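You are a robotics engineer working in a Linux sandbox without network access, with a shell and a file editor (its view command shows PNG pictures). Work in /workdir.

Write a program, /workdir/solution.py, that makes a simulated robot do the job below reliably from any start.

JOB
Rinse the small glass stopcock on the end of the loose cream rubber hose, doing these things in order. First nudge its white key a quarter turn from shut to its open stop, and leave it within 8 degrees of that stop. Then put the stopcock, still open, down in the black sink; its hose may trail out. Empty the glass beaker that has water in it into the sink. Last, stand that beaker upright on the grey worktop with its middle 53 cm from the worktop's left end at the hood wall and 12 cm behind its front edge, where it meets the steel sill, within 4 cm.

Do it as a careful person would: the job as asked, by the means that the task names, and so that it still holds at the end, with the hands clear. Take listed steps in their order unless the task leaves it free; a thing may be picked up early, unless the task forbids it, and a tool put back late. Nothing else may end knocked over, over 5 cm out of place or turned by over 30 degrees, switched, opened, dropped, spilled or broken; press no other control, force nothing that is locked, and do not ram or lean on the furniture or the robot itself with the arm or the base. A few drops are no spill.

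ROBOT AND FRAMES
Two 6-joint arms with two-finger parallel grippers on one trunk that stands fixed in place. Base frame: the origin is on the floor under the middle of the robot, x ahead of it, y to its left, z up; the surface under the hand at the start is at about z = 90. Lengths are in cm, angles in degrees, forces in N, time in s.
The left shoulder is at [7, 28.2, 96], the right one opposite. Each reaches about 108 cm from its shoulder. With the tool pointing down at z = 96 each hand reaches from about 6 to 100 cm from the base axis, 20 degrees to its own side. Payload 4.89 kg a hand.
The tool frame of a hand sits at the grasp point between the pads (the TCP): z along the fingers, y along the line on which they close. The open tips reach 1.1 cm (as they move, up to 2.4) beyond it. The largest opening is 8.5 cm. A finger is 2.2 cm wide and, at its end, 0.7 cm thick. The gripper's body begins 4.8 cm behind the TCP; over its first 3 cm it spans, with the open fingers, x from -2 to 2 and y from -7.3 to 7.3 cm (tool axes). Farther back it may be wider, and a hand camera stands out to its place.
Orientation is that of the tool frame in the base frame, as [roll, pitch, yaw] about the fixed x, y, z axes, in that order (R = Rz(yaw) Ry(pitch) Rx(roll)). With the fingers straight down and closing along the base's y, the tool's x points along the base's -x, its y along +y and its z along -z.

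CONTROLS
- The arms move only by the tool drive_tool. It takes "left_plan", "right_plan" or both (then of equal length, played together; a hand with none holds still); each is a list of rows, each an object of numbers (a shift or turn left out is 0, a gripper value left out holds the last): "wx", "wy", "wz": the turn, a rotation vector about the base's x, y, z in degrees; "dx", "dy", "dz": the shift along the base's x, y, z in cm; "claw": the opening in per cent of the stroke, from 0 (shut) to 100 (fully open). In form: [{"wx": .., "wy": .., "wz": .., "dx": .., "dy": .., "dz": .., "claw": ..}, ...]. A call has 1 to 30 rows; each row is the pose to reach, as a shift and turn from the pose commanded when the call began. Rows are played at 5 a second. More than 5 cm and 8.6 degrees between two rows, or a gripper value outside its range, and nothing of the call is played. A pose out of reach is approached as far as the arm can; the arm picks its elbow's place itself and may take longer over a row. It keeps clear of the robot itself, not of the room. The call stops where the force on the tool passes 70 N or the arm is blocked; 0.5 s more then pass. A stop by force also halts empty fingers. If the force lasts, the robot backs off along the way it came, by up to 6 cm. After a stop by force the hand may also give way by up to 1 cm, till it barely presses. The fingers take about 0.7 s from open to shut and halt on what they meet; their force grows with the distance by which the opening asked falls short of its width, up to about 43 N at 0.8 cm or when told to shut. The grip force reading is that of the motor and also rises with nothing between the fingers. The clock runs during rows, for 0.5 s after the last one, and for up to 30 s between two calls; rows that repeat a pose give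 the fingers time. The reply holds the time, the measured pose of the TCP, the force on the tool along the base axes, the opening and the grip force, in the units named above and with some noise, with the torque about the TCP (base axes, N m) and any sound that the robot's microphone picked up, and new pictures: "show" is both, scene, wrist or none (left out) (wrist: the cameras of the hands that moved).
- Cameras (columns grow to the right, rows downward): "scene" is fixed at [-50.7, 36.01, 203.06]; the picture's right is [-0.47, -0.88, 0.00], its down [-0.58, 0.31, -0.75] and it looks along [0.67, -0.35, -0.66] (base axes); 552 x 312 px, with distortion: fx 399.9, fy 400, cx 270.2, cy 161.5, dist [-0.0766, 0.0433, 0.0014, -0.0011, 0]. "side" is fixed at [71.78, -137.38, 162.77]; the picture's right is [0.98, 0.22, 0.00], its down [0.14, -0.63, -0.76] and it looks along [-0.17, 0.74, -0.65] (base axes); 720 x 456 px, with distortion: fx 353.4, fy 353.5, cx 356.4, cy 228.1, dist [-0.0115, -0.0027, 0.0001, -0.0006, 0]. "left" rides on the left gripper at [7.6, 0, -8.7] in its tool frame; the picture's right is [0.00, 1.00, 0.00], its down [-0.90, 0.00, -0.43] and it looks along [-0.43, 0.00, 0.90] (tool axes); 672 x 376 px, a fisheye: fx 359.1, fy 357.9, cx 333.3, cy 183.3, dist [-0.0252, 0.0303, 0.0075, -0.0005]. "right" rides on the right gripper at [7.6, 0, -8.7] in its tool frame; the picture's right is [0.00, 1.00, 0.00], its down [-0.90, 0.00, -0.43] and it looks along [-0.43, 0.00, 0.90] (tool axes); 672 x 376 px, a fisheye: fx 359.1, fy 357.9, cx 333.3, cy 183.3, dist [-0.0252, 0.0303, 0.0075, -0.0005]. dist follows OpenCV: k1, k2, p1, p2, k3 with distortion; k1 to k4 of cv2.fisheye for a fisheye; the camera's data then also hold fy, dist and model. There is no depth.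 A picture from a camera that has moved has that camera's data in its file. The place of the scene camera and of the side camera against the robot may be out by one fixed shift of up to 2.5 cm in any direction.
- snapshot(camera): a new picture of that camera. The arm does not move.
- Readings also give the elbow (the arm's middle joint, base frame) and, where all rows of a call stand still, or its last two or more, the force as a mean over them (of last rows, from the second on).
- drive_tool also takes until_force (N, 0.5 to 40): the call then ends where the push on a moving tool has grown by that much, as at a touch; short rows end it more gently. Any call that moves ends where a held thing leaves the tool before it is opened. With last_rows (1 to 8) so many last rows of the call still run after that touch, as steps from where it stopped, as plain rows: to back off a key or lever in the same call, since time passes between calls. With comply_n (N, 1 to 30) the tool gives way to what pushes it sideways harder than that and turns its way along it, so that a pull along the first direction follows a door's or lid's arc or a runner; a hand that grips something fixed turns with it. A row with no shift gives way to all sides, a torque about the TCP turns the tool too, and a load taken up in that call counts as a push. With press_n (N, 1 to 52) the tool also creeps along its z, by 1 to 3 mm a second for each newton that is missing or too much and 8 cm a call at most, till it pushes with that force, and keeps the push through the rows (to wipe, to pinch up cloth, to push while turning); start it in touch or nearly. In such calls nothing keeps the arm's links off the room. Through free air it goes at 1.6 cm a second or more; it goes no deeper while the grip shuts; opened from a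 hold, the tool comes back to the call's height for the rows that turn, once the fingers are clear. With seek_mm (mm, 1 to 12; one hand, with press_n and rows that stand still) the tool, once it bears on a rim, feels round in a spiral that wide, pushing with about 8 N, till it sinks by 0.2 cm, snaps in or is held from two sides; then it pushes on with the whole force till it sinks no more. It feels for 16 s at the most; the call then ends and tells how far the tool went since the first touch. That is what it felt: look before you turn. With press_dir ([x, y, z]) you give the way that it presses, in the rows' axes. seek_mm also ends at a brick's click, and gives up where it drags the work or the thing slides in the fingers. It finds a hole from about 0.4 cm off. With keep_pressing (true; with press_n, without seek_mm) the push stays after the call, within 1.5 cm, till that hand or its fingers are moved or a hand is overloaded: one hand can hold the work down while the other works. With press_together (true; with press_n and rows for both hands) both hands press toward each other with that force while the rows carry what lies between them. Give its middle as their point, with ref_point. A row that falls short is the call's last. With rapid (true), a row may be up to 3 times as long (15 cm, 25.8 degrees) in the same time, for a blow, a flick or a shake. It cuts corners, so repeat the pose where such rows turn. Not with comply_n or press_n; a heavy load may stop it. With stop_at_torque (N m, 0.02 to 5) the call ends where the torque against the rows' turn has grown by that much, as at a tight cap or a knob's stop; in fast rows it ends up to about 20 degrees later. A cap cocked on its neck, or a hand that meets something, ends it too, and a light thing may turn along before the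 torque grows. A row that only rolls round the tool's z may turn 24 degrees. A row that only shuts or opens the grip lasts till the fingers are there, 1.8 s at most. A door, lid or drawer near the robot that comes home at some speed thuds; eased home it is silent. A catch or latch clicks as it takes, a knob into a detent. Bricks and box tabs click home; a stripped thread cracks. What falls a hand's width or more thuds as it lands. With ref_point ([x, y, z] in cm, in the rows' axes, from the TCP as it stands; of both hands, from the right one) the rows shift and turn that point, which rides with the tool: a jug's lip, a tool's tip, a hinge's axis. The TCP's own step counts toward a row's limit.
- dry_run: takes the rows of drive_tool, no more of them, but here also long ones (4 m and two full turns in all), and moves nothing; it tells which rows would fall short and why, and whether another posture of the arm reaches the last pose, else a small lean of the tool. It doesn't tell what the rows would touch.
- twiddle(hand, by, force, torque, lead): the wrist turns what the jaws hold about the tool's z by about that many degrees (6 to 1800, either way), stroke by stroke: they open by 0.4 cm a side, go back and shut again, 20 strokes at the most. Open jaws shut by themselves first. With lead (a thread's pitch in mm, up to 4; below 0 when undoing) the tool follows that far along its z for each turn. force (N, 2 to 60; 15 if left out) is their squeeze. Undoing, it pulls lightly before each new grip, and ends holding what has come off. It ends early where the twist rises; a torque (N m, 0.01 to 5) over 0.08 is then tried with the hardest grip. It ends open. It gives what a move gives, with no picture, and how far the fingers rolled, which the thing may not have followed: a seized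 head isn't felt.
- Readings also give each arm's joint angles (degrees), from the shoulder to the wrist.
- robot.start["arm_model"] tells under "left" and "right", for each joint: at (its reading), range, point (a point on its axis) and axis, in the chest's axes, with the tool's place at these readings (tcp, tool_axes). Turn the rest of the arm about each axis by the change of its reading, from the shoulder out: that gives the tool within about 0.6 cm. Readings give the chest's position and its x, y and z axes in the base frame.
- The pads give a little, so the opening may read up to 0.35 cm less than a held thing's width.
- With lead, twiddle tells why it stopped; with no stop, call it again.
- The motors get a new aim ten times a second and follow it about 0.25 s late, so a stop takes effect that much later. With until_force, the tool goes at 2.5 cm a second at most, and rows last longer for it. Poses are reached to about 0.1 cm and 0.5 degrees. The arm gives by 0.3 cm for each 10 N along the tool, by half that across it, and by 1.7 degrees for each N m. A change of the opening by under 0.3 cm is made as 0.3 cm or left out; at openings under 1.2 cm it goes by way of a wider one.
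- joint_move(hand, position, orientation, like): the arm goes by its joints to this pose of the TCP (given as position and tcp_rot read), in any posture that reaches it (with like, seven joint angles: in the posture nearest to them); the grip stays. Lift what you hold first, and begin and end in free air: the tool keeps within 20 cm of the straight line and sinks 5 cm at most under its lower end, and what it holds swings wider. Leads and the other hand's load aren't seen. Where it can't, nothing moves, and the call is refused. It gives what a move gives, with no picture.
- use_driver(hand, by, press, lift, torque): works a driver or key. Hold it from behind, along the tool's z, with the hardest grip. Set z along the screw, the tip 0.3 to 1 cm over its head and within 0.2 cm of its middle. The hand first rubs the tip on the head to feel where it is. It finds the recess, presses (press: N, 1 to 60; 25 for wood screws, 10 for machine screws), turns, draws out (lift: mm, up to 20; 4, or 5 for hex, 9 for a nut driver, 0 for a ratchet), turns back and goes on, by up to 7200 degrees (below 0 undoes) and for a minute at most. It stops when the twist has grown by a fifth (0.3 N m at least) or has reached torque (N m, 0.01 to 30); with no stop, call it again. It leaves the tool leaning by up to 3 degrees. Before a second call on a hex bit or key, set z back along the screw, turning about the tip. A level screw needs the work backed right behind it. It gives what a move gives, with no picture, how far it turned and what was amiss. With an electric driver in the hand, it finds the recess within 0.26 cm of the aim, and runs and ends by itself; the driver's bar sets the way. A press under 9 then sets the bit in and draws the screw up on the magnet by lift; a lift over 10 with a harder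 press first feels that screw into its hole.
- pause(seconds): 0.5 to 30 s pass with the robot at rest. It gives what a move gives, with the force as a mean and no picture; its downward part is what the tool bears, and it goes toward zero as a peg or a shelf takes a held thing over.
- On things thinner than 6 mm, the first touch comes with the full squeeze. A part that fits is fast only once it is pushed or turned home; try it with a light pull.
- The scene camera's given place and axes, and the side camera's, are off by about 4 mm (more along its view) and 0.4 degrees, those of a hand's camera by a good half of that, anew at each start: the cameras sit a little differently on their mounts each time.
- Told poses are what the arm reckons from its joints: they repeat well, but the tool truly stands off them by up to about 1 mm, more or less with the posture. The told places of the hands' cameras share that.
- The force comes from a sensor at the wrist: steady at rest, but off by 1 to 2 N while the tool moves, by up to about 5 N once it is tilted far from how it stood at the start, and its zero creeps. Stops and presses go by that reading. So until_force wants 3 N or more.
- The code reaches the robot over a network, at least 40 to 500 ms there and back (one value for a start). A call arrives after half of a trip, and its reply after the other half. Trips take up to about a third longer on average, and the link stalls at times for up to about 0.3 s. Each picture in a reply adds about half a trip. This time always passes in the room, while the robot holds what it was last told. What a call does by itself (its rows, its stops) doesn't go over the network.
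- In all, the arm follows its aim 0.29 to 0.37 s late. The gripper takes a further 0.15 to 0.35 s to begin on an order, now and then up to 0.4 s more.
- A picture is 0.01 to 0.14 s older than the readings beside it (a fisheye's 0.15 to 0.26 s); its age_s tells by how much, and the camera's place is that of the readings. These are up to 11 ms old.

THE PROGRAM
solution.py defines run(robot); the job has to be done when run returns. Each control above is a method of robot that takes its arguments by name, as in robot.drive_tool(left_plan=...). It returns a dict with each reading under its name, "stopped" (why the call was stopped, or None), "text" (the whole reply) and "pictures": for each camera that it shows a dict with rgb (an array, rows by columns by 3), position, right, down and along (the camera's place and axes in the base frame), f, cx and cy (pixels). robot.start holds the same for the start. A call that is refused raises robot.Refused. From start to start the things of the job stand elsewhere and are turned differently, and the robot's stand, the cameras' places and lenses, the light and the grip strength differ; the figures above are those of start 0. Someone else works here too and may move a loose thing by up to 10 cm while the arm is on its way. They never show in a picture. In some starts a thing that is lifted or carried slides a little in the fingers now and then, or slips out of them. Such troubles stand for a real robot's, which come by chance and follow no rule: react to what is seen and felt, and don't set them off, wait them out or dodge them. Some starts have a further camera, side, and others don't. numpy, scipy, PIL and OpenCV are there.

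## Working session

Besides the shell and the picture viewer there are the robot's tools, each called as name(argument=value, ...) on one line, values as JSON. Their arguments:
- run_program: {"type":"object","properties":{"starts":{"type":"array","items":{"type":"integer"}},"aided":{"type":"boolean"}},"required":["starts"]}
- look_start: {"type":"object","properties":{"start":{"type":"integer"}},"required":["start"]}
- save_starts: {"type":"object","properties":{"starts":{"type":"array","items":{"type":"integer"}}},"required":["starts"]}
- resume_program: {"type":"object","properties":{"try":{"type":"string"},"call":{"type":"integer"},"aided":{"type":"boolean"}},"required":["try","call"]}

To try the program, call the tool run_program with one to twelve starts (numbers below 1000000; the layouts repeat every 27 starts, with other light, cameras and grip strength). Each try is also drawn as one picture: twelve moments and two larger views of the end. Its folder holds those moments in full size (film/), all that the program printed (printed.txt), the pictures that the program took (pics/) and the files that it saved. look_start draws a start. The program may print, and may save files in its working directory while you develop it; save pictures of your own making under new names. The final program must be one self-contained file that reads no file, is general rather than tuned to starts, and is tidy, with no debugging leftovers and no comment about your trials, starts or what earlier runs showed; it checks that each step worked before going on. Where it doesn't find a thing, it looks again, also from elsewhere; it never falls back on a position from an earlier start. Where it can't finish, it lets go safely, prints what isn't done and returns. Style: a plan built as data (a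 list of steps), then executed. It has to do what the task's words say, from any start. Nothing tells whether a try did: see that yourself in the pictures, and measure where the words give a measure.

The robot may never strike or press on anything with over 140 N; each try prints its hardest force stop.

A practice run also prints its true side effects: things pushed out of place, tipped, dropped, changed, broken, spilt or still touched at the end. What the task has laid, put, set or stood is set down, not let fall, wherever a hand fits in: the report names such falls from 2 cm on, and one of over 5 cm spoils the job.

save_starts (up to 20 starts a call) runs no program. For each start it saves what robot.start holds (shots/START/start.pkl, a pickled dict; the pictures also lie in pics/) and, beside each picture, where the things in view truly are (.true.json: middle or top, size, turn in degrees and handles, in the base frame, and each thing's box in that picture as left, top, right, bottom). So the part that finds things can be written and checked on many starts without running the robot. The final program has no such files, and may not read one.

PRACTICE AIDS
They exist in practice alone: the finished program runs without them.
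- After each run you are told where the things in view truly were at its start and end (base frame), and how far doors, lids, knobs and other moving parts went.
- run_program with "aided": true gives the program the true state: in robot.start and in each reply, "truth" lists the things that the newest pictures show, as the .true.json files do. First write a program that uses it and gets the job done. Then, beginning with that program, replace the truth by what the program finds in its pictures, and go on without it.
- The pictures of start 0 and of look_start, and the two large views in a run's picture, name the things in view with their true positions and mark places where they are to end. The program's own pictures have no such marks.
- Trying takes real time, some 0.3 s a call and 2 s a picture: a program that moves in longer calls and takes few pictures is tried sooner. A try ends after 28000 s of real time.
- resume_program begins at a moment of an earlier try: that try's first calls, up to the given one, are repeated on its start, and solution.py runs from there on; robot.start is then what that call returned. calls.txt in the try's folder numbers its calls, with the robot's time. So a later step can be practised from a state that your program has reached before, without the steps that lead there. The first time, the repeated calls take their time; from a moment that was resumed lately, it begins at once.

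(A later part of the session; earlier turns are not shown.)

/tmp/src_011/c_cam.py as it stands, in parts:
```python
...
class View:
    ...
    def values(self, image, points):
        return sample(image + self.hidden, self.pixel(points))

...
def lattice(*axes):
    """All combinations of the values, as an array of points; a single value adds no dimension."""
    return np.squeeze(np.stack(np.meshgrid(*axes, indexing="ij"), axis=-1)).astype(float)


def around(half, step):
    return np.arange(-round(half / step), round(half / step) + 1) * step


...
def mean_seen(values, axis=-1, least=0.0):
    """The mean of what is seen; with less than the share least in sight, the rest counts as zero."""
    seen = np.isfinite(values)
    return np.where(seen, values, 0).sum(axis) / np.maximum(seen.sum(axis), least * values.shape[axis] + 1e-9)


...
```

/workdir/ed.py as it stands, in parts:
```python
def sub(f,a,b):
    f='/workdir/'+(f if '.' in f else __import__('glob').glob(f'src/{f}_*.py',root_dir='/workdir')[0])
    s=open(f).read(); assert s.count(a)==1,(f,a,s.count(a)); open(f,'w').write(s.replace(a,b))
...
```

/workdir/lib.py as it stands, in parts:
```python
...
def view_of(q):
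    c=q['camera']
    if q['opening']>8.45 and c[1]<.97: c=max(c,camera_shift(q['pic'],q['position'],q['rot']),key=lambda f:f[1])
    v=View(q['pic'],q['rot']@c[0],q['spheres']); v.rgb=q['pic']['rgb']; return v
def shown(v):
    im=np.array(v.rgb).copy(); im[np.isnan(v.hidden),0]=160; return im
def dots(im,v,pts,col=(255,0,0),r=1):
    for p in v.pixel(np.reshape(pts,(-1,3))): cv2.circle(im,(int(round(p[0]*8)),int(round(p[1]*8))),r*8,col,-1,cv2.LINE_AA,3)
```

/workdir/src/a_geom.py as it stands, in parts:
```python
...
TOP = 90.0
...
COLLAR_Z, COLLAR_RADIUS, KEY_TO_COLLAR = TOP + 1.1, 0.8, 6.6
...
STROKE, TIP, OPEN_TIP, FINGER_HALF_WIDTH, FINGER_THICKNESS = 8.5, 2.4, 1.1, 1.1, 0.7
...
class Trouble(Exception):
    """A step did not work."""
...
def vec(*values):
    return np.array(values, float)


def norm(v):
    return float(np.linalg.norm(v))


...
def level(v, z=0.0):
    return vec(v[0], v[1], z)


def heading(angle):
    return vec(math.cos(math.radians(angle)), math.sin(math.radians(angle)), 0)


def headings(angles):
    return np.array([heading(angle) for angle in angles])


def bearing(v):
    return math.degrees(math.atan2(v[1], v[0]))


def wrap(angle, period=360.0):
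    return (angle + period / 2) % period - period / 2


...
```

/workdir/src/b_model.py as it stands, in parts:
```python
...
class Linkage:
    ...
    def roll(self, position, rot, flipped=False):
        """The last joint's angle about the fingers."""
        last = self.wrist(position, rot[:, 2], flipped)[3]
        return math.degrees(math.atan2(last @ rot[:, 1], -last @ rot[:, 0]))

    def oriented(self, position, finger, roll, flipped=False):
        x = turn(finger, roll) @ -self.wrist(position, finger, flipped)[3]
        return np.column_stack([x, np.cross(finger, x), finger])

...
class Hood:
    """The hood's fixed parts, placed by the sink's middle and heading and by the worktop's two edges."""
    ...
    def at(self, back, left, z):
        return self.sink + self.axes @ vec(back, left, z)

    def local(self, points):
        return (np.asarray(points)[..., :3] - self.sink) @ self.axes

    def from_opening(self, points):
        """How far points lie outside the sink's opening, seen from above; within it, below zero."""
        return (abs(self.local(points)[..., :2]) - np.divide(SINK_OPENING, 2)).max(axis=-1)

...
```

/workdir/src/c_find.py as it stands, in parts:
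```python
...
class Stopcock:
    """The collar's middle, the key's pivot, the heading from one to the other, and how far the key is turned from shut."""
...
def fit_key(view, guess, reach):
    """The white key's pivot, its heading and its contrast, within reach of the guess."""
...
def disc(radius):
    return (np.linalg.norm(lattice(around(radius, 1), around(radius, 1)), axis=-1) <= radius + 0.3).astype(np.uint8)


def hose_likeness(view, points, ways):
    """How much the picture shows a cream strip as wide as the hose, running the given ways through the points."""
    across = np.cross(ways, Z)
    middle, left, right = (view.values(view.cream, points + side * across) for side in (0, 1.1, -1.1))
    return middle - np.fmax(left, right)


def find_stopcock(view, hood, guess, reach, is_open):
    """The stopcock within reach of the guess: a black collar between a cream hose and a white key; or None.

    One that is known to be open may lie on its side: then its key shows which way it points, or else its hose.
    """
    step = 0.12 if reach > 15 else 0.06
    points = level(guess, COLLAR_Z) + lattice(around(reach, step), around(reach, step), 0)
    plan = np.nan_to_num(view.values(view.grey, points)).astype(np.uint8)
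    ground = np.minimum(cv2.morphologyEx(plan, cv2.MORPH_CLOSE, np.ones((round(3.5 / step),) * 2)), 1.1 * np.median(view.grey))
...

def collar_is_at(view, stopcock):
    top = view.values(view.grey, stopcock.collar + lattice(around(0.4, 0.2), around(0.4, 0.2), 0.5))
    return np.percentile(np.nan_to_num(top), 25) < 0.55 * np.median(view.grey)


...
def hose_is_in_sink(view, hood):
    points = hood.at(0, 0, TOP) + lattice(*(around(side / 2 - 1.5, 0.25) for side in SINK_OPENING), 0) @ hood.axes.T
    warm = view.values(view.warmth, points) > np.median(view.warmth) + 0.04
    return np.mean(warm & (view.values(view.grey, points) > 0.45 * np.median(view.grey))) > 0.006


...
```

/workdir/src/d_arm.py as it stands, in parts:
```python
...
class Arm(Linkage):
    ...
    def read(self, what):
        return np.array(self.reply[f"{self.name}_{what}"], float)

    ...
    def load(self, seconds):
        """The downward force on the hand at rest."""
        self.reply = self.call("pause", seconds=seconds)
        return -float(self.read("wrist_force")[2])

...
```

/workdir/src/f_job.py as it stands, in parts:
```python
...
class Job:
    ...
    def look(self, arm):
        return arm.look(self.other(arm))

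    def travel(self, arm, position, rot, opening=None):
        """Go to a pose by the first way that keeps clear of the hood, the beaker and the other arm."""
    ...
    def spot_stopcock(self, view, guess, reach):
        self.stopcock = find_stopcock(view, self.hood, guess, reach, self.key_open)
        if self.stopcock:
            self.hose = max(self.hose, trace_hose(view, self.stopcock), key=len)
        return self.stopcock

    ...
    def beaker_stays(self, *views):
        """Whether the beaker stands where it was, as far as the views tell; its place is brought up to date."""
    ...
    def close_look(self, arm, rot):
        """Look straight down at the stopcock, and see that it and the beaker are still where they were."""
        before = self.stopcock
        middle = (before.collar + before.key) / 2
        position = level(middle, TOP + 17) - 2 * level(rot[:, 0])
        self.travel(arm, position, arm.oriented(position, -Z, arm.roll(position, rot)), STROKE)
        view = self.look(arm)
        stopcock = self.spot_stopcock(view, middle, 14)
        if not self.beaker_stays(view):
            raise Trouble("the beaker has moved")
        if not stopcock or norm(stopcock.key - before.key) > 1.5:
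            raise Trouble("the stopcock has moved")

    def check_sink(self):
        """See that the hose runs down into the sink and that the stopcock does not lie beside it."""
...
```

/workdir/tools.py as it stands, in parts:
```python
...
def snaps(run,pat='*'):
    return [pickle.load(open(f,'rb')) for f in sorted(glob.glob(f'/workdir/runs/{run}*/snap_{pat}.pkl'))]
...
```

View /workdir/v/a.png

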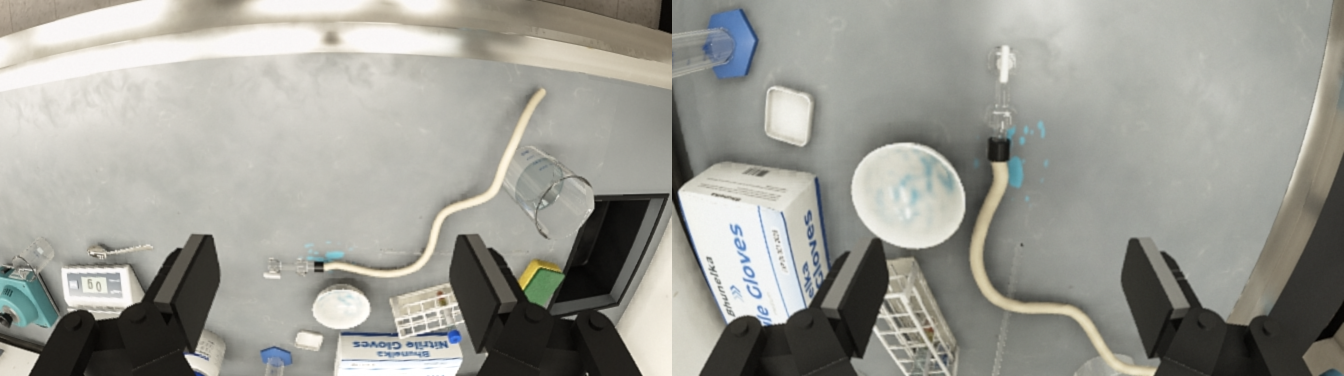

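```bash
cd /workdir && python - <<'E'
from lib import *
q=snaps('014_start225','12*')[0]
print(q.keys())
v=view_of(q)
hood=Hood(vec(68,38,90),0,33,15)
guess=vec(64.4,-19.5,COLLAR_Z); reach=14; step=.06
points = level(guess, COLLAR_Z) + lattice(around(reach, step), around(reach, step), 0)
plan = np.nan_to_num(v.values(v.grey, points)).astype(np.uint8)
ground = np.minimum(cv2.morphologyEx(plan, cv2.MORPH_CLOSE, np.ones((round(3.5 / step),) * 2)), 1.1 * np.median(v.grey))
black = cv2.morphologyEx(((plan > 0) & (plan < 0.55 * ground)).astype(np.uint8), cv2.MORPH_CLOSE, disc(0.5 / step))
labels, _ = ndimage.label(cv2.morphologyEx(black, cv2.MORPH_OPEN, disc(0.35 / step)))
ways=headings(np.arange(0,360,6))
for label, box in enumerate(ndimage.find_objects(labels), 1):
    blob = points[box][labels[box] == label]; collar=blob.mean(0)
    hose = mean_seen(hose_likeness(v, collar - np.linspace(1.5, 2.5, 5)[:, None, None] * ways, ways), axis=0, least=0.5)
    print(collar.round(1),len(blob)*step**2,hose.max(),np.argmax(hose)*6, hood.from_opening(collar))
    along=ways[np.argmax(hose)]
    print(fit_key(v, collar + KEY_TO_COLLAR * along, 2.5))
print(find_stopcock(v,hood,guess,14,True))
im=shown(v); cv2.imwrite('v/a.png',im[:,:,::-1])
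E
```

```text
dict_keys(['pic', 'known', 'name', 'tag', 'camera', 'hood', 'spheres', 'rot', 'position', 'opening'])
[ 66.1 -12.2  91.1] 16.9884 0.11962004899978637 288 40.20726001271455
(array([ 69.98218292, -16.81766803,  91.1       ]), 169.0, 0.3346768915653229)
[71.8 -6.  91.1] 3.2723999999999998 0.02209024429321289 228 34.01795379537954
(array([ 67.00503562, -12.81886181,  91.1       ]), 90.0, 0.3620595335960388)
None
```

```bash
cd /workdir && python - <<'E'
from lib import *
q=snaps('014_start225','12*')[0]
v=view_of(q)
hood=Hood(vec(68,38,90),0,33,15)
guess=vec(64.4,-19.5,COLLAR_Z); reach=14; step=.06
points = level(guess, COLLAR_Z) + lattice(around(reach, step), around(reach, step), 0)
plan = np.nan_to_num(v.values(v.grey, points)).astype(np.uint8)
ground = np.minimum(cv2.morphologyEx(plan, cv2.MORPH_CLOSE, np.ones((round(3.5 / step),) * 2)), 1.1 * np.median(v.grey))
b0=((plan > 0) & (plan < 0.55 * ground)).astype(np.uint8)
black = cv2.morphologyEx(b0, cv2.MORPH_CLOSE, disc(0.5 / step))
print(np.median(v.grey))
cv2.imwrite('v/a.png',np.hstack([plan,ground.astype(np.uint8),b0*255]))
E
```

```text
155.52377
```

View /workdir/v/a.png

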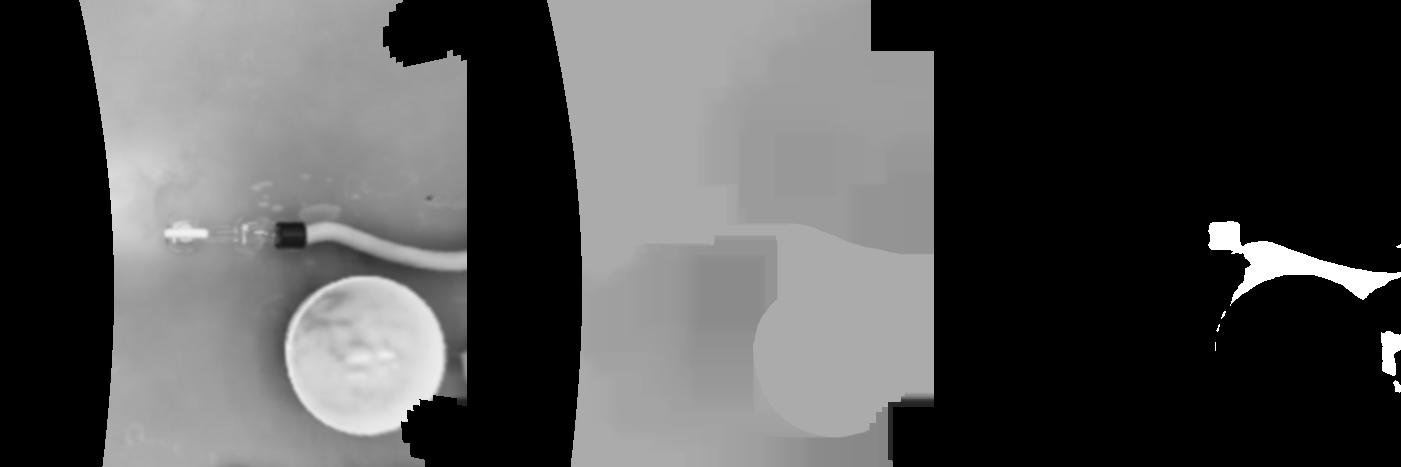

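```bash
cd /workdir && cat src/a_geom.py src/b_model.py src/d_arm.py
```

```text
"""Open a glass stopcock, lay it in the sink, empty the beaker over it and stand the beaker at its place.

Lengths are in cm and angles in degrees, in the robot's base frame.
"""
import collections
import itertools
import math

import cv2
import numpy as np
from scipy import ndimage, optimize, spatial
from scipy.spatial.transform import Rotation, Slerp

X, Y, Z = np.eye(3)

# The task's measures.
TOP = 90.0
GOAL_FROM_WALL, GOAL_FROM_EDGE = 53.0, 12.0

# The shapes of the things.
SINK_RIM, SINK_OPENING, SINK_DEPTH = (28.0, 22.0), (26.0, 20.0), 14.3
COLLAR_Z, COLLAR_RADIUS, KEY_TO_COLLAR = TOP + 1.1, 0.8, 6.6
KEY_TOP, KEY_DEPTH, KEY_HALF_LENGTH, KEY_HALF_WIDTH = TOP + 3.8, 0.7, 1.2, 0.25
HOSE_RADIUS = 0.6
BEAKER_RADIUS, RIM_RADIUS, BEAKER_HEIGHT = 3.85, 4.2, 11.1

# The gripper.
STROKE, TIP, OPEN_TIP, FINGER_HALF_WIDTH, FINGER_THICKNESS = 8.5, 2.4, 1.1, 1.1, 0.7

# How things are held.
COLLAR_OPENING, GRIP_Z, CARRYING_Z, POURING_YAW = 3.4, TOP + 5.8, TOP + 14.5, 35.0


class Trouble(Exception):
    """A step did not work."""


# ---------------------------------------------------------------- geometry

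def vec(*values):
    return np.array(values, float)


def norm(v):
    return float(np.linalg.norm(v))


def unit(v):
    return np.asarray(v, float) / norm(v)


def level(v, z=0.0):
    return vec(v[0], v[1], z)


def heading(angle):
    return vec(math.cos(math.radians(angle)), math.sin(math.radians(angle)), 0)


def headings(angles):
    return np.array([heading(angle) for angle in angles])


def bearing(v):
    return math.degrees(math.atan2(v[1], v[0]))


def wrap(angle, period=360.0):
    return (angle + period / 2) % period - period / 2


def turn(axis, angle):
    return cv2.Rodrigues(unit(axis) * math.radians(angle))[0]


def turn_vector(rot):
    return Rotation.from_matrix(rot).as_rotvec(degrees=True)


def tool(yaw, pitch=0.0, lean=0.0, reverse=False):
    """Fingers down, then swung by pitch toward yaw and by lean toward its left.

    The camera is on the side that faces away from yaw, or with reverse on the other side.
    """
    down = np.diag([1.0, -1.0, -1.0] if reverse else [-1.0, 1.0, -1.0])
    return turn(Z, yaw) @ turn(X, lean) @ turn(Y, -pitch) @ down


def beads(start, end, radius):
    """Spheres (x, y, z, radius) that fill a rod."""
    count = max(1, math.ceil(norm(np.subtract(end, start)) / (0.8 * radius)))
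    return np.column_stack([np.linspace(start, end, count + 1), np.full(count + 1, radius)])


def gap_between(a, b):
    return float((spatial.distance.cdist(a[:, :3], b[:, :3]) - a[:, None, 3] - b[None, :, 3]).min())


# ---------------------------------------------------------------- the arms and the room

def hand_shape(opening):
    """The gripper behind its fingertips, with its camera, as spheres in the tool frame."""
    parts = [beads((0, 0, -10.5), (0, 0, -26), 4.0), beads((0, -2, -7.5), (0, 2, -7.5), 2.2),
             beads((-3.8, 0, -10), (-3.8, 0, -11), 2.3), beads((4, 0, -12), (8.2, 0, -10.1), 1.2),
             beads((8.2, -0.5, -10.1), (8.2, 0.5, -10.1), 2.0)]
    for side, x in itertools.product((-1, 1), (-0.9, 0.9)):
        joint = (x, side * (opening / 2 + 1.9), -2.2 - 0.15 * opening)
        knuckle = (x, side * (5.4 + 0.12 * opening), -6.6 - 0.25 * opening)
        parts += [beads((x / 2, side * (opening / 2 + 0.6), -1), (x / 2, side * (opening / 2 + 0.6), -2), 0.75),
                  beads(joint, knuckle, 1.0)]
    return np.vstack(parts)


def tip_reach(opening):
    return TIP - (TIP - OPEN_TIP) * (opening / STROKE) ** 2


def finger_shape(opening):
    """What the fingers hide from the hand's camera, as spheres in the tool frame."""
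    end, parts = tip_reach(opening), []
    for side, x in itertools.product((-1, 1), (-0.7, 0.7)):
        y = side * (opening / 2 + 0.45)
        parts += [beads((x, y, end - 0.3), (x, y, end - 4), 0.8), beads((x, y + side, end - 2.5), (x, y + side, end - 6), 1.3)]
    return np.vstack(parts)


class Linkage:
    """Where the links of one arm stand for a pose of its tool."""

    def __init__(self, model, chest):
        point = np.array(model["point"]) + chest
        across = np.array(model["axis"][1])
        self.base = point[0]
        self.offset = (point[6] - point[0]) @ across
        self.side = -np.sign(self.offset)
        self.upper = norm(np.cross(point[3] - point[1], across))
        self.fore = norm(np.cross(point[4] - point[3], across))
        finger = np.array(model["tool_axes"][2])
        self.link = norm(np.cross(point[6] - point[5], finger))
        self.hand = (np.array(model["tcp"]) + chest - point[5]) @ finger

    def wrist(self, position, finger, flipped):
        """The wrist's centre, the arm plane's forward and left axes, and the axis of the last link."""
        centre = position - self.hand * finger
        out = level(centre - self.base)
        ahead = heading(bearing(out) - math.degrees(math.asin(np.clip(self.offset / norm(out), -1, 1))))
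        left = vec(-ahead[1], ahead[0], 0)
        return centre, ahead, left, unit(np.cross(finger, left)) * (-1 if flipped else 1)

    def roll(self, position, rot, flipped=False):
        """The last joint's angle about the fingers."""
        last = self.wrist(position, rot[:, 2], flipped)[3]
        return math.degrees(math.atan2(last @ rot[:, 1], -last @ rot[:, 0]))

    def oriented(self, position, finger, roll, flipped=False):
        x = turn(finger, roll) @ -self.wrist(position, finger, flipped)[3]
        return np.column_stack([x, np.cross(finger, x), finger])

    def reaches(self, position, rot, flipped=False, margin=2.5):
        """Whether the joints allow the pose, with a margin."""
        centre, _, left, last = self.wrist(position, rot[:, 2], flipped)
        span = norm(centre - self.link * last - self.offset * left - self.base)
        return (20 + margin < span < self.upper + self.fore - margin and abs(rot[:, 2] @ left) < 0.94
                and abs(self.roll(position, rot, flipped)) < 174 - 2 * margin)

    def highest(self, position, rot):
        """The highest point over a position that the hand reaches, up to the height at which the hose hangs clear."""
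        heights = [z for z in range(44, 8, -1) if self.reaches(level(position, TOP + z), rot, margin=1.5)]
        return level(position, TOP + max(heights, default=8))

    def shape(self, position, rot, hand, flipped=False):
        """Spheres that fill the arm and the hand."""
        centre, ahead, left, last = self.wrist(position, rot[:, 2], flipped)
        outward, corner = self.side * left, centre - self.link * last
        wrist = corner - self.offset * left
        span = min(norm(wrist - self.base), self.upper + self.fore - 0.01)
        rise = math.atan2(wrist[2] - self.base[2], (wrist - self.base) @ ahead)
        rise += math.acos(min(1, (span ** 2 + self.upper ** 2 - self.fore ** 2) / (2 * span * self.upper)))
        elbow = self.base + self.upper * (math.cos(rise) * ahead + math.sin(rise) * Z)
        return np.vstack([
            np.column_stack([position + hand[:, :3] @ rot.T, hand[:, 3]]),
            beads(corner - last, centre, 4.0), beads(wrist + 1.3 * outward, corner, 4.0),
            beads(elbow, wrist, 4.0), beads(elbow - 2 * outward, elbow - 14 * outward, 5.6),
            beads(self.base - 13.8 * outward, elbow - 13.8 * outward, 5.2), np.r_[self.base - 15.8 * outward, 7.0]])


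class Hood:
    """The hood's fixed parts, placed by the sink's middle and heading and by the worktop's two edges."""

    def __init__(self, sink, yaw, to_edge, to_wall):
        self.sink, self.yaw, self.to_edge, self.to_wall = level(sink), yaw, to_edge, to_wall
        self.axes = turn(Z, yaw)
        self.goal = self.at(GOAL_FROM_EDGE - to_edge, to_wall - GOAL_FROM_WALL, TOP)
        tap = [self.at(3, 0, TOP + 26), self.at(3.5, 0, TOP + 34), self.at(19, 0, TOP + 34), self.at(19, 0, TOP)]
        self.tap = np.vstack([beads(a, b, 1.2) for a, b in zip(tap, tap[1:])])

    def at(self, back, left, z):
        return self.sink + self.axes @ vec(back, left, z)

    def local(self, points):
        return (np.asarray(points)[..., :3] - self.sink) @ self.axes

    def from_opening(self, points):
        """How far points lie outside the sink's opening, seen from above; within it, below zero."""
        return (abs(self.local(points)[..., :2]) - np.divide(SINK_OPENING, 2)).max(axis=-1)

    def clearance(self, spheres, beaker=None):
        """The gap from spheres to the hood and the row of things at its back, or half of that to the beaker."""
        (back, left, z), radius = self.local(spheres).T, spheres[:, 3]

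        def outside(*distances):
            distances = np.array(distances)
            return np.linalg.norm(np.maximum(distances, 0), axis=0) + np.minimum(distances.max(axis=0), 0)

        front = -self.to_edge - 10
        gaps = [outside(z - TOP, front - back, -self.from_opening(spheres)),
                outside(self.to_wall - left, front - back),
                outside(TOP + 82 - z, back - front - 6),
                outside(z - TOP - 11, 0.5 - back, left + SINK_RIM[1] / 2),
                outside(z - TOP - 10, -4 - back, left + 70)]
        least = min(float((np.array(gaps) - radius).min()), gap_between(spheres, self.tap))
        if beaker is None:
            return least
        across = np.linalg.norm(spheres[:, :2] - beaker[:2], axis=1)
        return min(least, float((outside(z - TOP - BEAKER_HEIGHT, across - RIM_RADIUS - 0.2) - radius).min()) / 2)


# ---------------------------------------------------------------- moving

class Arm(Linkage):
    """One arm: its commanded pose, its readings and its moves."""

    def __init__(self, robot, name):
        super().__init__(robot.start["arm_model"][name], vec(*robot.start["chest position"]))
        self.robot, self.name, self.reply = robot, name, robot.start
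        self.flipped = self.read("joint angles")[5] < 0
        self.position, self.rot = self.measured()
        self.camera, self.shut = (np.zeros(3), 0.7), False

    def call(self, control, **arguments):
        try:
            return getattr(self.robot, control)(**arguments)
        except self.robot.Refused as refusal:
            raise Trouble(str(refusal)) from refusal

    def read(self, what):
        return np.array(self.reply[f"{self.name}_{what}"], float)

    def opening(self):
        return float(self.read("opening"))

    def holds(self):
        return self.shut and self.opening() > 0.5

    def measured(self):
        return self.read("position"), Rotation.from_euler("xyz", self.read("tcp_rot"), degrees=True).as_matrix()

    def spheres(self):
        hand = np.vstack([hand_shape(self.opening()), finger_shape(self.opening())])
        return self.shape(self.position, self.rot, hand, self.flipped)

    def line(self, start, end, step=4.0, swing=7.0):
        """Poses from start to end, eased at both ends; the wrist rolls the way that its joint allows."""
        (p0, r0), (p1, r1) = start, end
        roll0, roll1 = self.roll(p0, r0, self.flipped), self.roll(p1, r1, self.flipped)
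        shares = np.linspace(0, 1, 41)
        places = p0 + shares[:, None] * (p1 - p0)
        rots = [self.oriented(p, unit(r0[:, 2] + s * (r1[:, 2] - r0[:, 2])), roll0 + s * (roll1 - roll0), self.flipped)
                for s, p in zip(shares, places)]
        rots = Rotation.from_matrix(rots)
        turns = np.degrees((rots[1:] * rots[:-1].inv()).magnitude())
        effort = np.r_[0, np.cumsum(np.maximum(turns / swing, norm(p1 - p0) / 40 / step) + 1e-6)]
        count = math.ceil(effort[-1]) + (2 if effort[-1] > 2 else 0)
        pace = np.minimum(1, np.minimum(np.arange(1, count + 1), np.arange(count, 0, -1)) / 2.5)
        marks = np.interp(np.cumsum(pace) / pace.sum() * effort[-1], effort, shares)
        return list(zip(p0 + marks[:, None] * (p1 - p0), Slerp(shares, rots)(marks).as_matrix()))

    def play(self, poses, opening=None, touch=None):
        """Run through poses; with touch (N), stop there and return True. Any other stop is a trouble."""
        options = {"until_force": touch} if touch else {}
        self.shut = self.shut if opening is None else opening == 0
        for first in range(0, len(poses), 22):
            part, rows = poses[first:first + 22], []
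            for position, rot in part:
                values = np.r_[position - self.position, turn_vector(rot @ self.rot.T)]
                rows.append(dict(zip(("dx", "dy", "dz", "wx", "wy", "wz"), map(float, values))))
                if opening is not None:
                    rows[-1]["claw"] = min(100.0, 100 * opening / STROKE)
            self.reply = self.call("drive_tool", **{f"{self.name}_plan": rows}, **options)
            self.position, self.rot = part[-1]
            position, rot = self.measured()
            stopped = self.reply["stopped"]
            if stopped or norm(position - self.position) > 1.0 or norm(turn_vector(rot @ self.rot.T)) > 4:
                self.position, self.rot = position, rot
                if touch and stopped and "force" in stopped:
                    return True
                raise Trouble(stopped or f"the {self.name} hand fell short")
        return False

    def move(self, position, rot=None, step=4.0, swing=7.0, opening=None, touch=None):
        end = (np.asarray(position, float), self.rot if rot is None else rot)
        return self.play(self.line((self.position, self.rot), end, step, swing), opening, touch)

    def grip(self, opening):
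        self.play([(self.position, self.rot)], opening)

    def flip(self, position, rot):
        """Go by the joints to a pose with the wrist turned over, so that the camera rides on top of a level hand."""
        self.reply = self.call("joint_move", hand=self.name, position=position.tolist(), like=[45, 0, 0, 110, 20, -90, 0],
                               orientation=Rotation.from_matrix(rot).as_euler("xyz", degrees=True).tolist())
        self.position, self.rot = self.measured()
        self.flipped = self.read("joint angles")[5] < 0
        if self.reply["stopped"] or not self.flipped:
            raise Trouble("the wrist did not turn over")

    def load(self, seconds):
        """The downward force on the hand at rest."""
        self.reply = self.call("pause", seconds=seconds)
        return -float(self.read("wrist_force")[2])

    def look(self, other):
        """A picture from the hand at rest; open pads in it put the camera's place right."""
        self.reply = self.call("pause", seconds=0.5)
        picture = self.call("snapshot", camera=self.name)["pictures"][self.name]
        if self.opening() > STROKE - 0.05 and self.camera[1] < 0.97:
            self.camera = max(self.camera, camera_shift(picture, *self.measured()), key=lambda fit: fit[1])
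        return View(picture, self.rot @ self.camera[0], np.vstack([self.spheres(), other.spheres()]))
```

```bash
cd /workdir && cat src/e_plan.py; cat reg_sc.py; cat ed.py
```

```text
# ---------------------------------------------------------------- choosing poses

def collar_grasp(stopcock, pitch, lean, reverse):
    """The tool's pose with its pads round the collar and its lowest corner just over the worktop."""
    rot = tool(stopcock.yaw, pitch, lean, reverse)
    lowest = max(abs(rot[2]) @ (FINGER_HALF_WIDTH, opening / 2 + FINGER_THICKNESS, tip_reach(opening))
                 for opening in (COLLAR_OPENING, 2 * COLLAR_RADIUS))
    return stopcock.collar - 0.2 * stopcock.along + rot[:, 2] * (TOP + 0.15 + lowest - COLLAR_Z) / rot[2, 2], rot


def collar_grasps(arm, hood, stopcock, beaker, pitches):
    """The grasps (pitch, lean, reverse) that the arm reaches and whose pads go past the collar's middle.

    Each comes with the room that it leaves and the arm's spheres.
    """
    hand = hand_shape(COLLAR_OPENING)
    for pitch, lean, reverse in itertools.product(pitches, (0, 10, -10, 20, -20), (False, True)):
        position, rot = collar_grasp(stopcock, pitch, lean, reverse)
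        if abs(pitch) + 3 * abs(lean) <= 75 and arm.reaches(position + 5 * Z, rot):
            spheres = arm.shape(position, rot, hand)
            yield (pitch, lean, reverse), hood.clearance(spheres, beaker), spheres


def grasp_cost(grasp, failed):
    """Upright grasps are the best, and ones like those that have failed the worst."""
    pitch, lean, reverse = grasp
    likeness = [math.exp(-((pitch - other[0]) ** 2 + (lean - other[1]) ** 2) / 300) for other in failed if other[2] == reverse]
    return (pitch / 40) ** 2 + (lean / 22) ** 2 + 2 * sum(likeness)


def nudging_rot(stopcock, quarter, tilt, toward):
    return turn(heading(stopcock.yaw + toward + 90), tilt) @ tool(stopcock.yaw + 35 + 90 * quarter)


def nudging_position(pivot, yaw, rot, angle, radius):
    """Where the tool stands when a corner of its shut fingers lies behind the key's wing at this angle."""
    corners = np.array([(x * FINGER_HALF_WIDTH, y * FINGER_THICKNESS, TIP) for x in (-1, 1) for y in (-1, 1)]) @ rot.T
    corner = corners[np.argmin(corners @ heading(yaw + 80))] - 0.3 * rot[:, 2]
    wing = yaw + 90 + angle
    return level(pivot, KEY_TOP - 0.3) + radius * heading(wing) + KEY_HALF_WIDTH * heading(wing - 90) - corner


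def viewing_position(stopcock, rot):
    """Where the nudging hand stands to see the key."""
    return nudging_position(stopcock.key, stopcock.yaw, rot, 0, 0.7) + 5 * Z - 1.5 * level(rot[:, 0])


def nudging_stances(arm, hood, stopcock, beaker):
    """The stances (quarter, tilt, toward) that the arm reaches, each with the room that it leaves and the space that it sweeps."""
    hand = hand_shape(0.0)
    tilts = [(0, 0), *itertools.product((10, 20), range(0, 360, 45)), *itertools.product((30,), (-45, 0, 45))]
    for quarter, (tilt, toward) in itertools.product(range(4), tilts):
        rot = nudging_rot(stopcock, quarter, tilt, toward)
        positions = [viewing_position(stopcock, rot), nudging_position(stopcock.key, stopcock.yaw, rot, 70, 1.0)]
        if all(arm.reaches(position, rot) for position in positions):
            spheres = np.vstack([arm.shape(position, rot, hand) for position in positions])
            yield (quarter, tilt, toward), hood.clearance(spheres, beaker) - 0.4, spheres


def plan_key_turn(arms, hood, stopcock, beaker, failed_grasps=(), failed_stances=()):
    """The roomiest way for one hand to hold the collar while the other nudges the key.

    Returns the room that it leaves, the holding arm and its grasp, and the nudging arm and its stance.
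    """
    def merit(room):
        return 3 * math.log(min(room, 2.0)) if room > 0 else -np.inf

    pairs = []
    for holder, nudger in (arms, arms[::-1]):
        holds = collar_grasps(holder, hood, stopcock, beaker, range(5, 46, 5))
        nudges = nudging_stances(nudger, hood, stopcock, beaker)
        for (grasp, holding_room, holding), (stance, nudging_room, nudging) in itertools.product(holds, nudges):
            cost = grasp_cost(grasp, failed_grasps) + (stance[1] / 18) ** 2 + 2 * failed_stances.count(stance)
            pairs.append((min(holding_room, nudging_room), cost, (holding, nudging), (holder, grasp, nudger, stance)))
    best, plan = -np.inf, (0.0, None, None, None, None)
    for room, cost, shapes, choice in sorted(pairs, key=lambda pair: pair[1]):
        if merit(room) - cost > best:
            room = min(room, gap_between(*shapes) - 1.0)
            if merit(room) - cost > best:
                best, plan = merit(room) - cost, (min(room, 2.0), *choice)
    return plan


def single_grasps(arm, hood, stopcock, beaker, failed):
    """The grasps of the collar that leave room, each with its merit."""
    return {grasp: min(room, 2.5) - grasp_cost(grasp, failed)
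            for grasp, room, _ in collar_grasps(arm, hood, stopcock, beaker, range(-10, 31, 10)) if room > 0.3}


def plan_shift(arms, hood, stopcock, beaker, failed):
    """The left hand's grasp, and a shift that gives both hands room at the stopcock; it rather pulls the hose than pushes it."""
    before = single_grasps(arms[0], hood, stopcock, beaker, failed)
    best, plan = -np.inf, None
    for shift in np.multiply.outer((5, 10), headings(range(0, 360, 45))).reshape(-1, 3):
        moved = stopcock.shifted(shift)
        backs = hood.local([moved.key, moved.collar])[:, 0]
        if backs.min() < 3 - hood.to_edge or backs.max() > -8 or norm(level(moved.key - beaker)) < 8:
            continue
        value = plan_key_turn(arms, hood, moved, beaker)[0] + 0.08 * shift @ stopcock.along - 0.05 * norm(shift)
        after = single_grasps(arms[0], hood, moved, beaker, failed)
        merits = {grasp: min(before[grasp], after[grasp]) for grasp in before if grasp in after}
        if merits and value > best:
            best, plan = value, (max(merits, key=merits.get), shift)
    if plan is None:
        raise Trouble("there is no room to work on the key")
    return plan


def laying_places(arm, hood):
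    """For each way to hold the tool, the roomiest place for the collar on the sink's floor, with that room."""
    hand, places = hand_shape(COLLAR_OPENING), []
    for yaw, pitch, lean, reverse in itertools.product(range(-60, 61, 15), (0, 10, 20), (0, 10, 20), (False, True)):
        rot, best = tool(hood.yaw + yaw, pitch, lean, reverse), (0.8, None)
        for back, left in itertools.product((0, -2, 2, 3.5), range(-2, 5)):
            place = hood.at(back, left, COLLAR_Z - SINK_DEPTH)
            position = place - 1.7 * rot[:, 2]
            if arm.reaches(position, rot):
                end = place + (KEY_TO_COLLAR + 1.2) * heading(hood.yaw + yaw)
                room = min(hood.clearance(arm.shape(position, rot, hand)), -hood.from_opening(end), 2.5)
                best = max(best, (room, place), key=lambda entry: entry[0])
        if best[1] is not None:
            places.append((*best, rot))
    return places


def plan_laying(hood, stopcock, hose, grasps, places):
    """The grasp, and the tool's pose in the sink, that lay the stopcock level with its hose trailing to the front left."""
    best, plan = -np.inf, None
    for grasp, merit in grasps.items():
        position, rot = collar_grasp(stopcock, *grasp)
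        for room, place, laying_rot in places:
            change = laying_rot @ rot.T
            along, _, up = (change @ turn(Z, stopcock.yaw)).T
            if not -0.35 < along[2] < 0.06 or hood.from_opening(place + (KEY_TO_COLLAR + 1.2) * along) > -1.2:
                continue
            astray = abs(wrap(bearing(along) + bearing(hose[-1]) - hood.yaw - 155))
            value = merit + room - 0.03 * math.degrees(math.acos(min(1, up[2]))) - (astray / 45) ** 2
            if value > best:
                raised = place - KEY_TO_COLLAR * min(along[2], 0) * Z
                best, plan = value, (grasp, raised + change @ (position - stopcock.collar), laying_rot)
    if plan is None:
        raise Trouble("there is no way to lay the stopcock in the sink")
    return plan


def level_hand(yaw):
    """A nearly level hand with its camera on top."""
    return tool(yaw, 80, 0, True)


def turned_over_pose(hood):
    """Where the right hand turns its wrist over and waits."""
    return hood.at(-18, -68, TOP + 28), level_hand(hood.yaw + 10)


def plan_beaker_grasp(arm, hood, place):
    """The roomiest heading from which a level hand comes at a beaker that stands at this place."""
    def merit(yaw):
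        poses = [(level(place, GRIP_Z) - back * heading(yaw), level_hand(yaw)) for back in (0, 12)]
        room = min(hood.clearance(arm.shape(*pose, hand_shape(STROKE), True)) if arm.reaches(*pose, True) else -9 for pose in poses)
        return min(room, 1.5) - 0.01 * abs(yaw - hood.yaw - 50)

    return max(hood.yaw + np.arange(10, 81, 10), key=merit)


def pouring_pose(hood, spot, tilt):
    """The tool's pose with the hand level, the beaker rolled to its left and its lip over the spot."""
    yaw = hood.yaw + POURING_YAW
    rot = turn(-heading(yaw), tilt) @ tool(yaw, 88, 0, True)
    lip = rot @ level_hand(0).T @ vec(0, RIM_RADIUS, TOP + BEAKER_HEIGHT - GRIP_Z)
    return level(spot - lip, CARRYING_Z), rot


def plan_pouring(arm, hood):
    """The spot nearest to the sink's middle that the arm can pour into."""
    for share in np.linspace(0, 1, 8):
        spot = hood.at(-3 - 4 * share, -1.5 - 3.5 * share, TOP)
        if all(arm.reaches(*pouring_pose(hood, spot, tilt), True, margin=1.5) for tilt in range(0, 126, 25)):
            return spot
    raise Trouble("the sink is out of reach")


from lib import *
import os,sys
rows=[]
for run in sorted(glob.glob('runs/0[0-9][0-9]_start*')):
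    if int(run[5:8])<int(os.environ.get('FROM',9)): continue
    for f in sorted(glob.glob(run+'/snap_*.pkl')):
        if not('close_look' in f or 'seek_stopcock' in f): continue
        q=pickle.load(open(f,'rb')); k=q['known']
        if 'stopcock key' not in k or k['glass stopcock']['tilt']>20: continue
        T=true_stopcock(k); v=view_of(q)
        if v.share_seen(np.array([T.key,T.collar,T.collar-2.5*T.along]))<1: continue
        far='seek' in f
        r=find_stopcock(v,Hood(*q['hood']),q['position'] if far else T.key,40 if far else 14,False)
        if r is None: print('MISS',f,q['name'],q['position'].round()); continue
        d=(r.collar-T.collar)@turn(Z,T.yaw); e=(r.key-T.key)@turn(Z,T.yaw)
        rows.append((far,norm(q['position']-T.key),*d[:2],*e[:2],wrap(r.turned-T.turned,180)))
        if not far and rows[-1][1]<25 and(abs(d).max()>.3 or abs(e).max()>.2 or abs(rows[-1][-1])>4): print(f,np.round(rows[-1],2))
r=np.array(rows)
for name,m in(('far',r[:,0]==1),('close',(r[:,0]==0)&(r[:,1]<25)),('other',(r[:,0]==0)&(r[:,1]>=25))):
    if m.any(): print(name,m.sum(),'mean',r[m,2:].mean(0).round(2),'sd',r[m,2:].std(0).round(2),'max',abs(r[m,2:]).max(0).round(2))
def sub(f,a,b):
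    f='/workdir/'+(f if '.' in f else __import__('glob').glob(f'src/{f}_*.py',root_dir='/workdir')[0])
    s=open(f).read(); assert s.count(a)==1,(f,a,s.count(a)); open(f,'w').write(s.replace(a,b))
def between(f,a,b,new):
    f='/workdir/'+__import__('glob').glob(f'src/{f}_*.py',root_dir='/workdir')[0]
    s=open(f).read(); i=s.index(a); j=s.index(b,i) if b else len(s); open(f,'w').write(s[:i]+new+s[j:])
```

```bash
cd /workdir && cp -r src /tmp/src_014 && python - <<'E'
from ed import *
s=open('src/c_find.py').read()
i=s.index('def find_stopcock('); j=s.index('def collar_is_at')
new='''def black_spots(view, guess, reach):
    """The middles of the black spots near the guess that are as large as the collar."""
    step = 0.12 if reach > 15 else 0.06
    points = level(guess, COLLAR_Z) + lattice(around(reach, step), around(reach, step), 0)
    plan = np.nan_to_num(view.values(view.grey, points)).astype(np.uint8)
    ground = np.minimum(cv2.morphologyEx(plan, cv2.MORPH_CLOSE, np.ones((round(3.5 / step),) * 2)), 1.1 * np.median(view.grey))
    spots = []
    for darkness in (0.55, 0.4):
        black = cv2.morphologyEx(((plan > 0) & (plan < darkness * ground)).astype(np.uint8), cv2.MORPH_CLOSE, disc(0.5 / step))
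        labels, _ = ndimage.label(cv2.morphologyEx(black, cv2.MORPH_OPEN, disc(0.35 / step)))
        for label, box in enumerate(ndimage.find_objects(labels), 1):
            blob = points[box][labels[box] == label]
            if 1.3 < len(blob) * step ** 2 < 6 and all(norm(blob.mean(axis=0) - spot) > 1 for spot in spots):
                spots.append(blob.mean(axis=0))
    return spots


def find_stopcock(view, hood, guess, reach, is_open):
    """The stopcock within reach of the guess: a black collar between a cream hose and a white key; or None.

    One that is known to be open may lie on its side: then its key shows which way it points, or else its hose.
    """
    ways, found = headings(np.arange(0, 360, 6)), []
    for collar in black_spots(view, guess, reach):
        hose = mean_seen(hose_likeness(view, collar - np.linspace(1.5, 2.5, 5)[:, None, None] * ways, ways), axis=0, least=0.5)
        if hose.max() < 0.03 or not -hood.to_edge - 8 < hood.local(collar)[0] < 8 or hood.from_opening(collar) < 0:
            continue
        along = ways[np.argmax(hose)]
        key, angle, contrast = fit_key(view, collar + KEY_TO_COLLAR * along, 2.5)
        if contrast > 0.06 and abs(norm(key - collar) - KEY_TO_COLLAR) < 0.7:
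            askew = wrap(angle - bearing(key - collar), 180)
            if is_open and 10 < abs(askew) < 35:
                key = collar + KEY_TO_COLLAR * heading(bearing(key - collar) + askew)
            found.append((min(hose.max(), 0.15) + min(contrast, 0.2), Stopcock(collar, key, angle)))
        elif is_open and hose.max() > 0.06:
            found.append((hose.max() - 1, Stopcock(collar, collar + KEY_TO_COLLAR * along, bearing(along))))
    return max(found, key=lambda entry: entry[0])[1] if found else None


'''
open('src/c_find.py','w').write(s[:i]+new+s[j:])
sub('f','''        middle = (before.collar + before.key) / 2
        position = level(middle, TOP + 17) - 2 * level(rot[:, 0])
        self.travel(arm, position, arm.oriented(position, -Z, arm.roll(position, rot)), STROKE)
        view = self.look(arm)
        stopcock = self.spot_stopcock(view, middle, 14)
        if not self.beaker_stays(view):
            raise Trouble("the beaker has moved")
        if not stopcock or norm(stopcock.key - before.key) > 1.5:
''','''        middle = (before.collar + before.key) / 2
        for up, ahead in ((17, 2), (21, 7)):
            position = level(middle, TOP + up) - ahead * level(rot[:, 0])
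            self.travel(arm, position, arm.oriented(position, -Z, arm.roll(position, rot)), STROKE)
            view = self.look(arm)
            if self.spot_stopcock(view, middle, 14):
                break
        if not self.beaker_stays(view):
            raise Trouble("the beaker has moved")
        if not self.stopcock or norm(self.stopcock.key - before.key) > 1.5:
''')
E
(time python - < reg_sc.py) 2>&1 | tail -30
python - <<'E'
from lib import *
n=0
for run in sorted(glob.glob('runs/0[0-9][0-9]_start*')):
    if int(run[5:8])<9: continue
    for f in sorted(glob.glob(run+'/snap_*check_sink.pkl')):
        q=pickle.load(open(f,'rb')); v=view_of(q); h=Hood(*q['hood']); n+=1
        r=find_stopcock(v,h,h.at(-10,-5,TOP),24,False)
        if r or not hose_is_in_sink(v,h): print(f, r and r.collar.round(), hose_is_in_sink(v,h))
print(n)
E
```

```text
MISS runs/011_start127/snap_10_close_look.pkl right [ 45. -55. 120.]
MISS runs/011_start127/snap_13_close_look.pkl right [ 45. -55. 120.]
MISS runs/011_start127/snap_16_close_look.pkl right [ 45. -55. 120.]
MISS runs/011_start127/snap_19_close_look.pkl right [ 45. -55. 120.]
MISS runs/011_start127/snap_22_close_look.pkl right [ 45. -55. 120.]
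runs/012_start138/snap_04_close_look.pkl [ 0.   15.97 -0.08  0.16 -0.3   0.19  0.76]
runs/012_start140/snap_04_close_look.pkl [ 0.   15.97  0.39 -0.03  0.16 -0.06  0.23]
MISS runs/012_start142/snap_02_seek_stopcock.pkl right [ 40.  -9. 123.]
runs/012_start142/snap_09_close_look.pkl [ 0.   16.69 -0.1  -0.14 -0.22 -0.2   0.54]
runs/012_start154/snap_04_close_look.pkl [ 0.   16.63  0.33 -0.14  0.23 -0.06  0.28]
runs/013_start181/snap_08_close_look.pkl [ 0.   16.79 -0.16  0.22 -0.21  0.17  0.46]
runs/013_start184/snap_04_close_look.pkl [ 0.000e+00  1.598e+01  5.500e-01  1.200e-01  1.000e-02 -1.000e-02
  2.300e-01]
runs/013_start184/snap_09_close_look.pkl [ 0.   16.71 -0.19 -0.54  0.12 -0.17 -3.1 ]
runs/013_start186/snap_04_close_look.pkl [ 0.   15.98 -0.03 -0.32 -0.26 -0.3  -0.19]
runs/013_start208/snap_04_close_look.pkl [ 0.   15.94  0.16 -0.09  0.25 -0.2   1.95]
runs/014_start220/snap_04_close_look.pkl [ 0.   15.96 -0.07 -0.13 -0.22 -0.11 -0.17]
runs/014_start225/snap_04_close_look.pkl [ 0.   15.97 -0.08  0.15 -0.25  0.04 -0.07]
runs/014_start225/snap_08_close_look.pkl [ 0.   15.97 -0.18  0.16 -0.25 -0.    1.61]
runs/014_start225/snap_09_close_look.pkl [ 0.000e+00  1.597e+01 -7.000e-02  4.000e-02 -2.700e-01 -1.000e-02
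  5.700e-01]
MISS runs/014_start226/snap_02_seek_stopcock.pkl right [ 40. -14. 123.]
runs/014_start226/snap_10_close_look.pkl [ 0.   16.79  0.1   0.26 -0.04  0.24  0.16]
far 70 mean [ 0.13 -0.11  0.01 -0.07  0.19] sd [0.13 0.21 0.14 0.17 1.82] max [0.41 0.48 0.32 0.39 5.56]
close 147 mean [ 0.05  0.03 -0.05  0.01  0.26] sd [0.11 0.12 0.11 0.1  1.24] max [0.55 0.54 0.45 0.3  7.2 ]
other 47 mean [-0.11  0.01 -0.38 -0.02 -0.3 ] sd [0.96 0.33 2.88 0.4  9.41] max [ 6.44  0.78 19.83  1.83 59.11]

real	1m2.920s
user	0m59.895s
sys	0m3.200s
runs/012_start139/snap_10_check_sink.pkl [50. 48. 91.] True
29
```

```bash
cd /workdir && python - <<'E'
from lib import *
q=snaps('012_start139','10*')[0]; v=view_of(q); h=Hood(*q['hood'])
sp=black_spots(v,h.at(-10,-5,TOP),24); print(np.round(sp,1))
r=find_stopcock(v,h,h.at(-10,-5,TOP),24,False); print(r.collar,r.key)
ways=headings(np.arange(0,360,6))
print(mean_seen(hose_likeness(v, r.collar - np.linspace(1.5, 2.5, 5)[:, None, None] * ways, ways), axis=0, least=0.5).max(), fit_key(v,r.key,1))
im=shown(v); dots(im,v,[r.collar,r.key],r=2); cv2.imwrite('v/a.png',im[:,:,::-1])
E
grep -n "check_sink" -A3 runs/012_start139/log.txt | head
```

```text
[[55.3 36.8 91.1]
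 [58.1 42.7 91.1]
 [64.9 34.4 91.1]
 [74.4 28.2 91.1]
 [50.1 47.6 91.1]
 [54.1 47.8 91.1]
 [64.9 40.5 91.1]]
[50.0535125  47.59702956 91.1       ] [43.62330736 50.71842019 91.1       ]
0.044907355308532716 (array([43.62330736, 50.71842019, 91.1       ]), 0.0, 0.14479783177375793)
67:c59 t139.7 check_sink.travel l [49.11, 30.77, 112.02] F [-0.6, -0.7, 0.4] o 8.53 
68:c61 snap 10 left lay_stopcock.check_sink TRUE key [64.3, 45.0, 78.3] 90.0 yaw 67.0 tilt 36 bk [43.6, 13.5, 95.6]
69-    camera_shift ([0.69, 0.41, -0.51], 0.5)
70-    find_stopcock None
71-    hose_is_in_sink True
```

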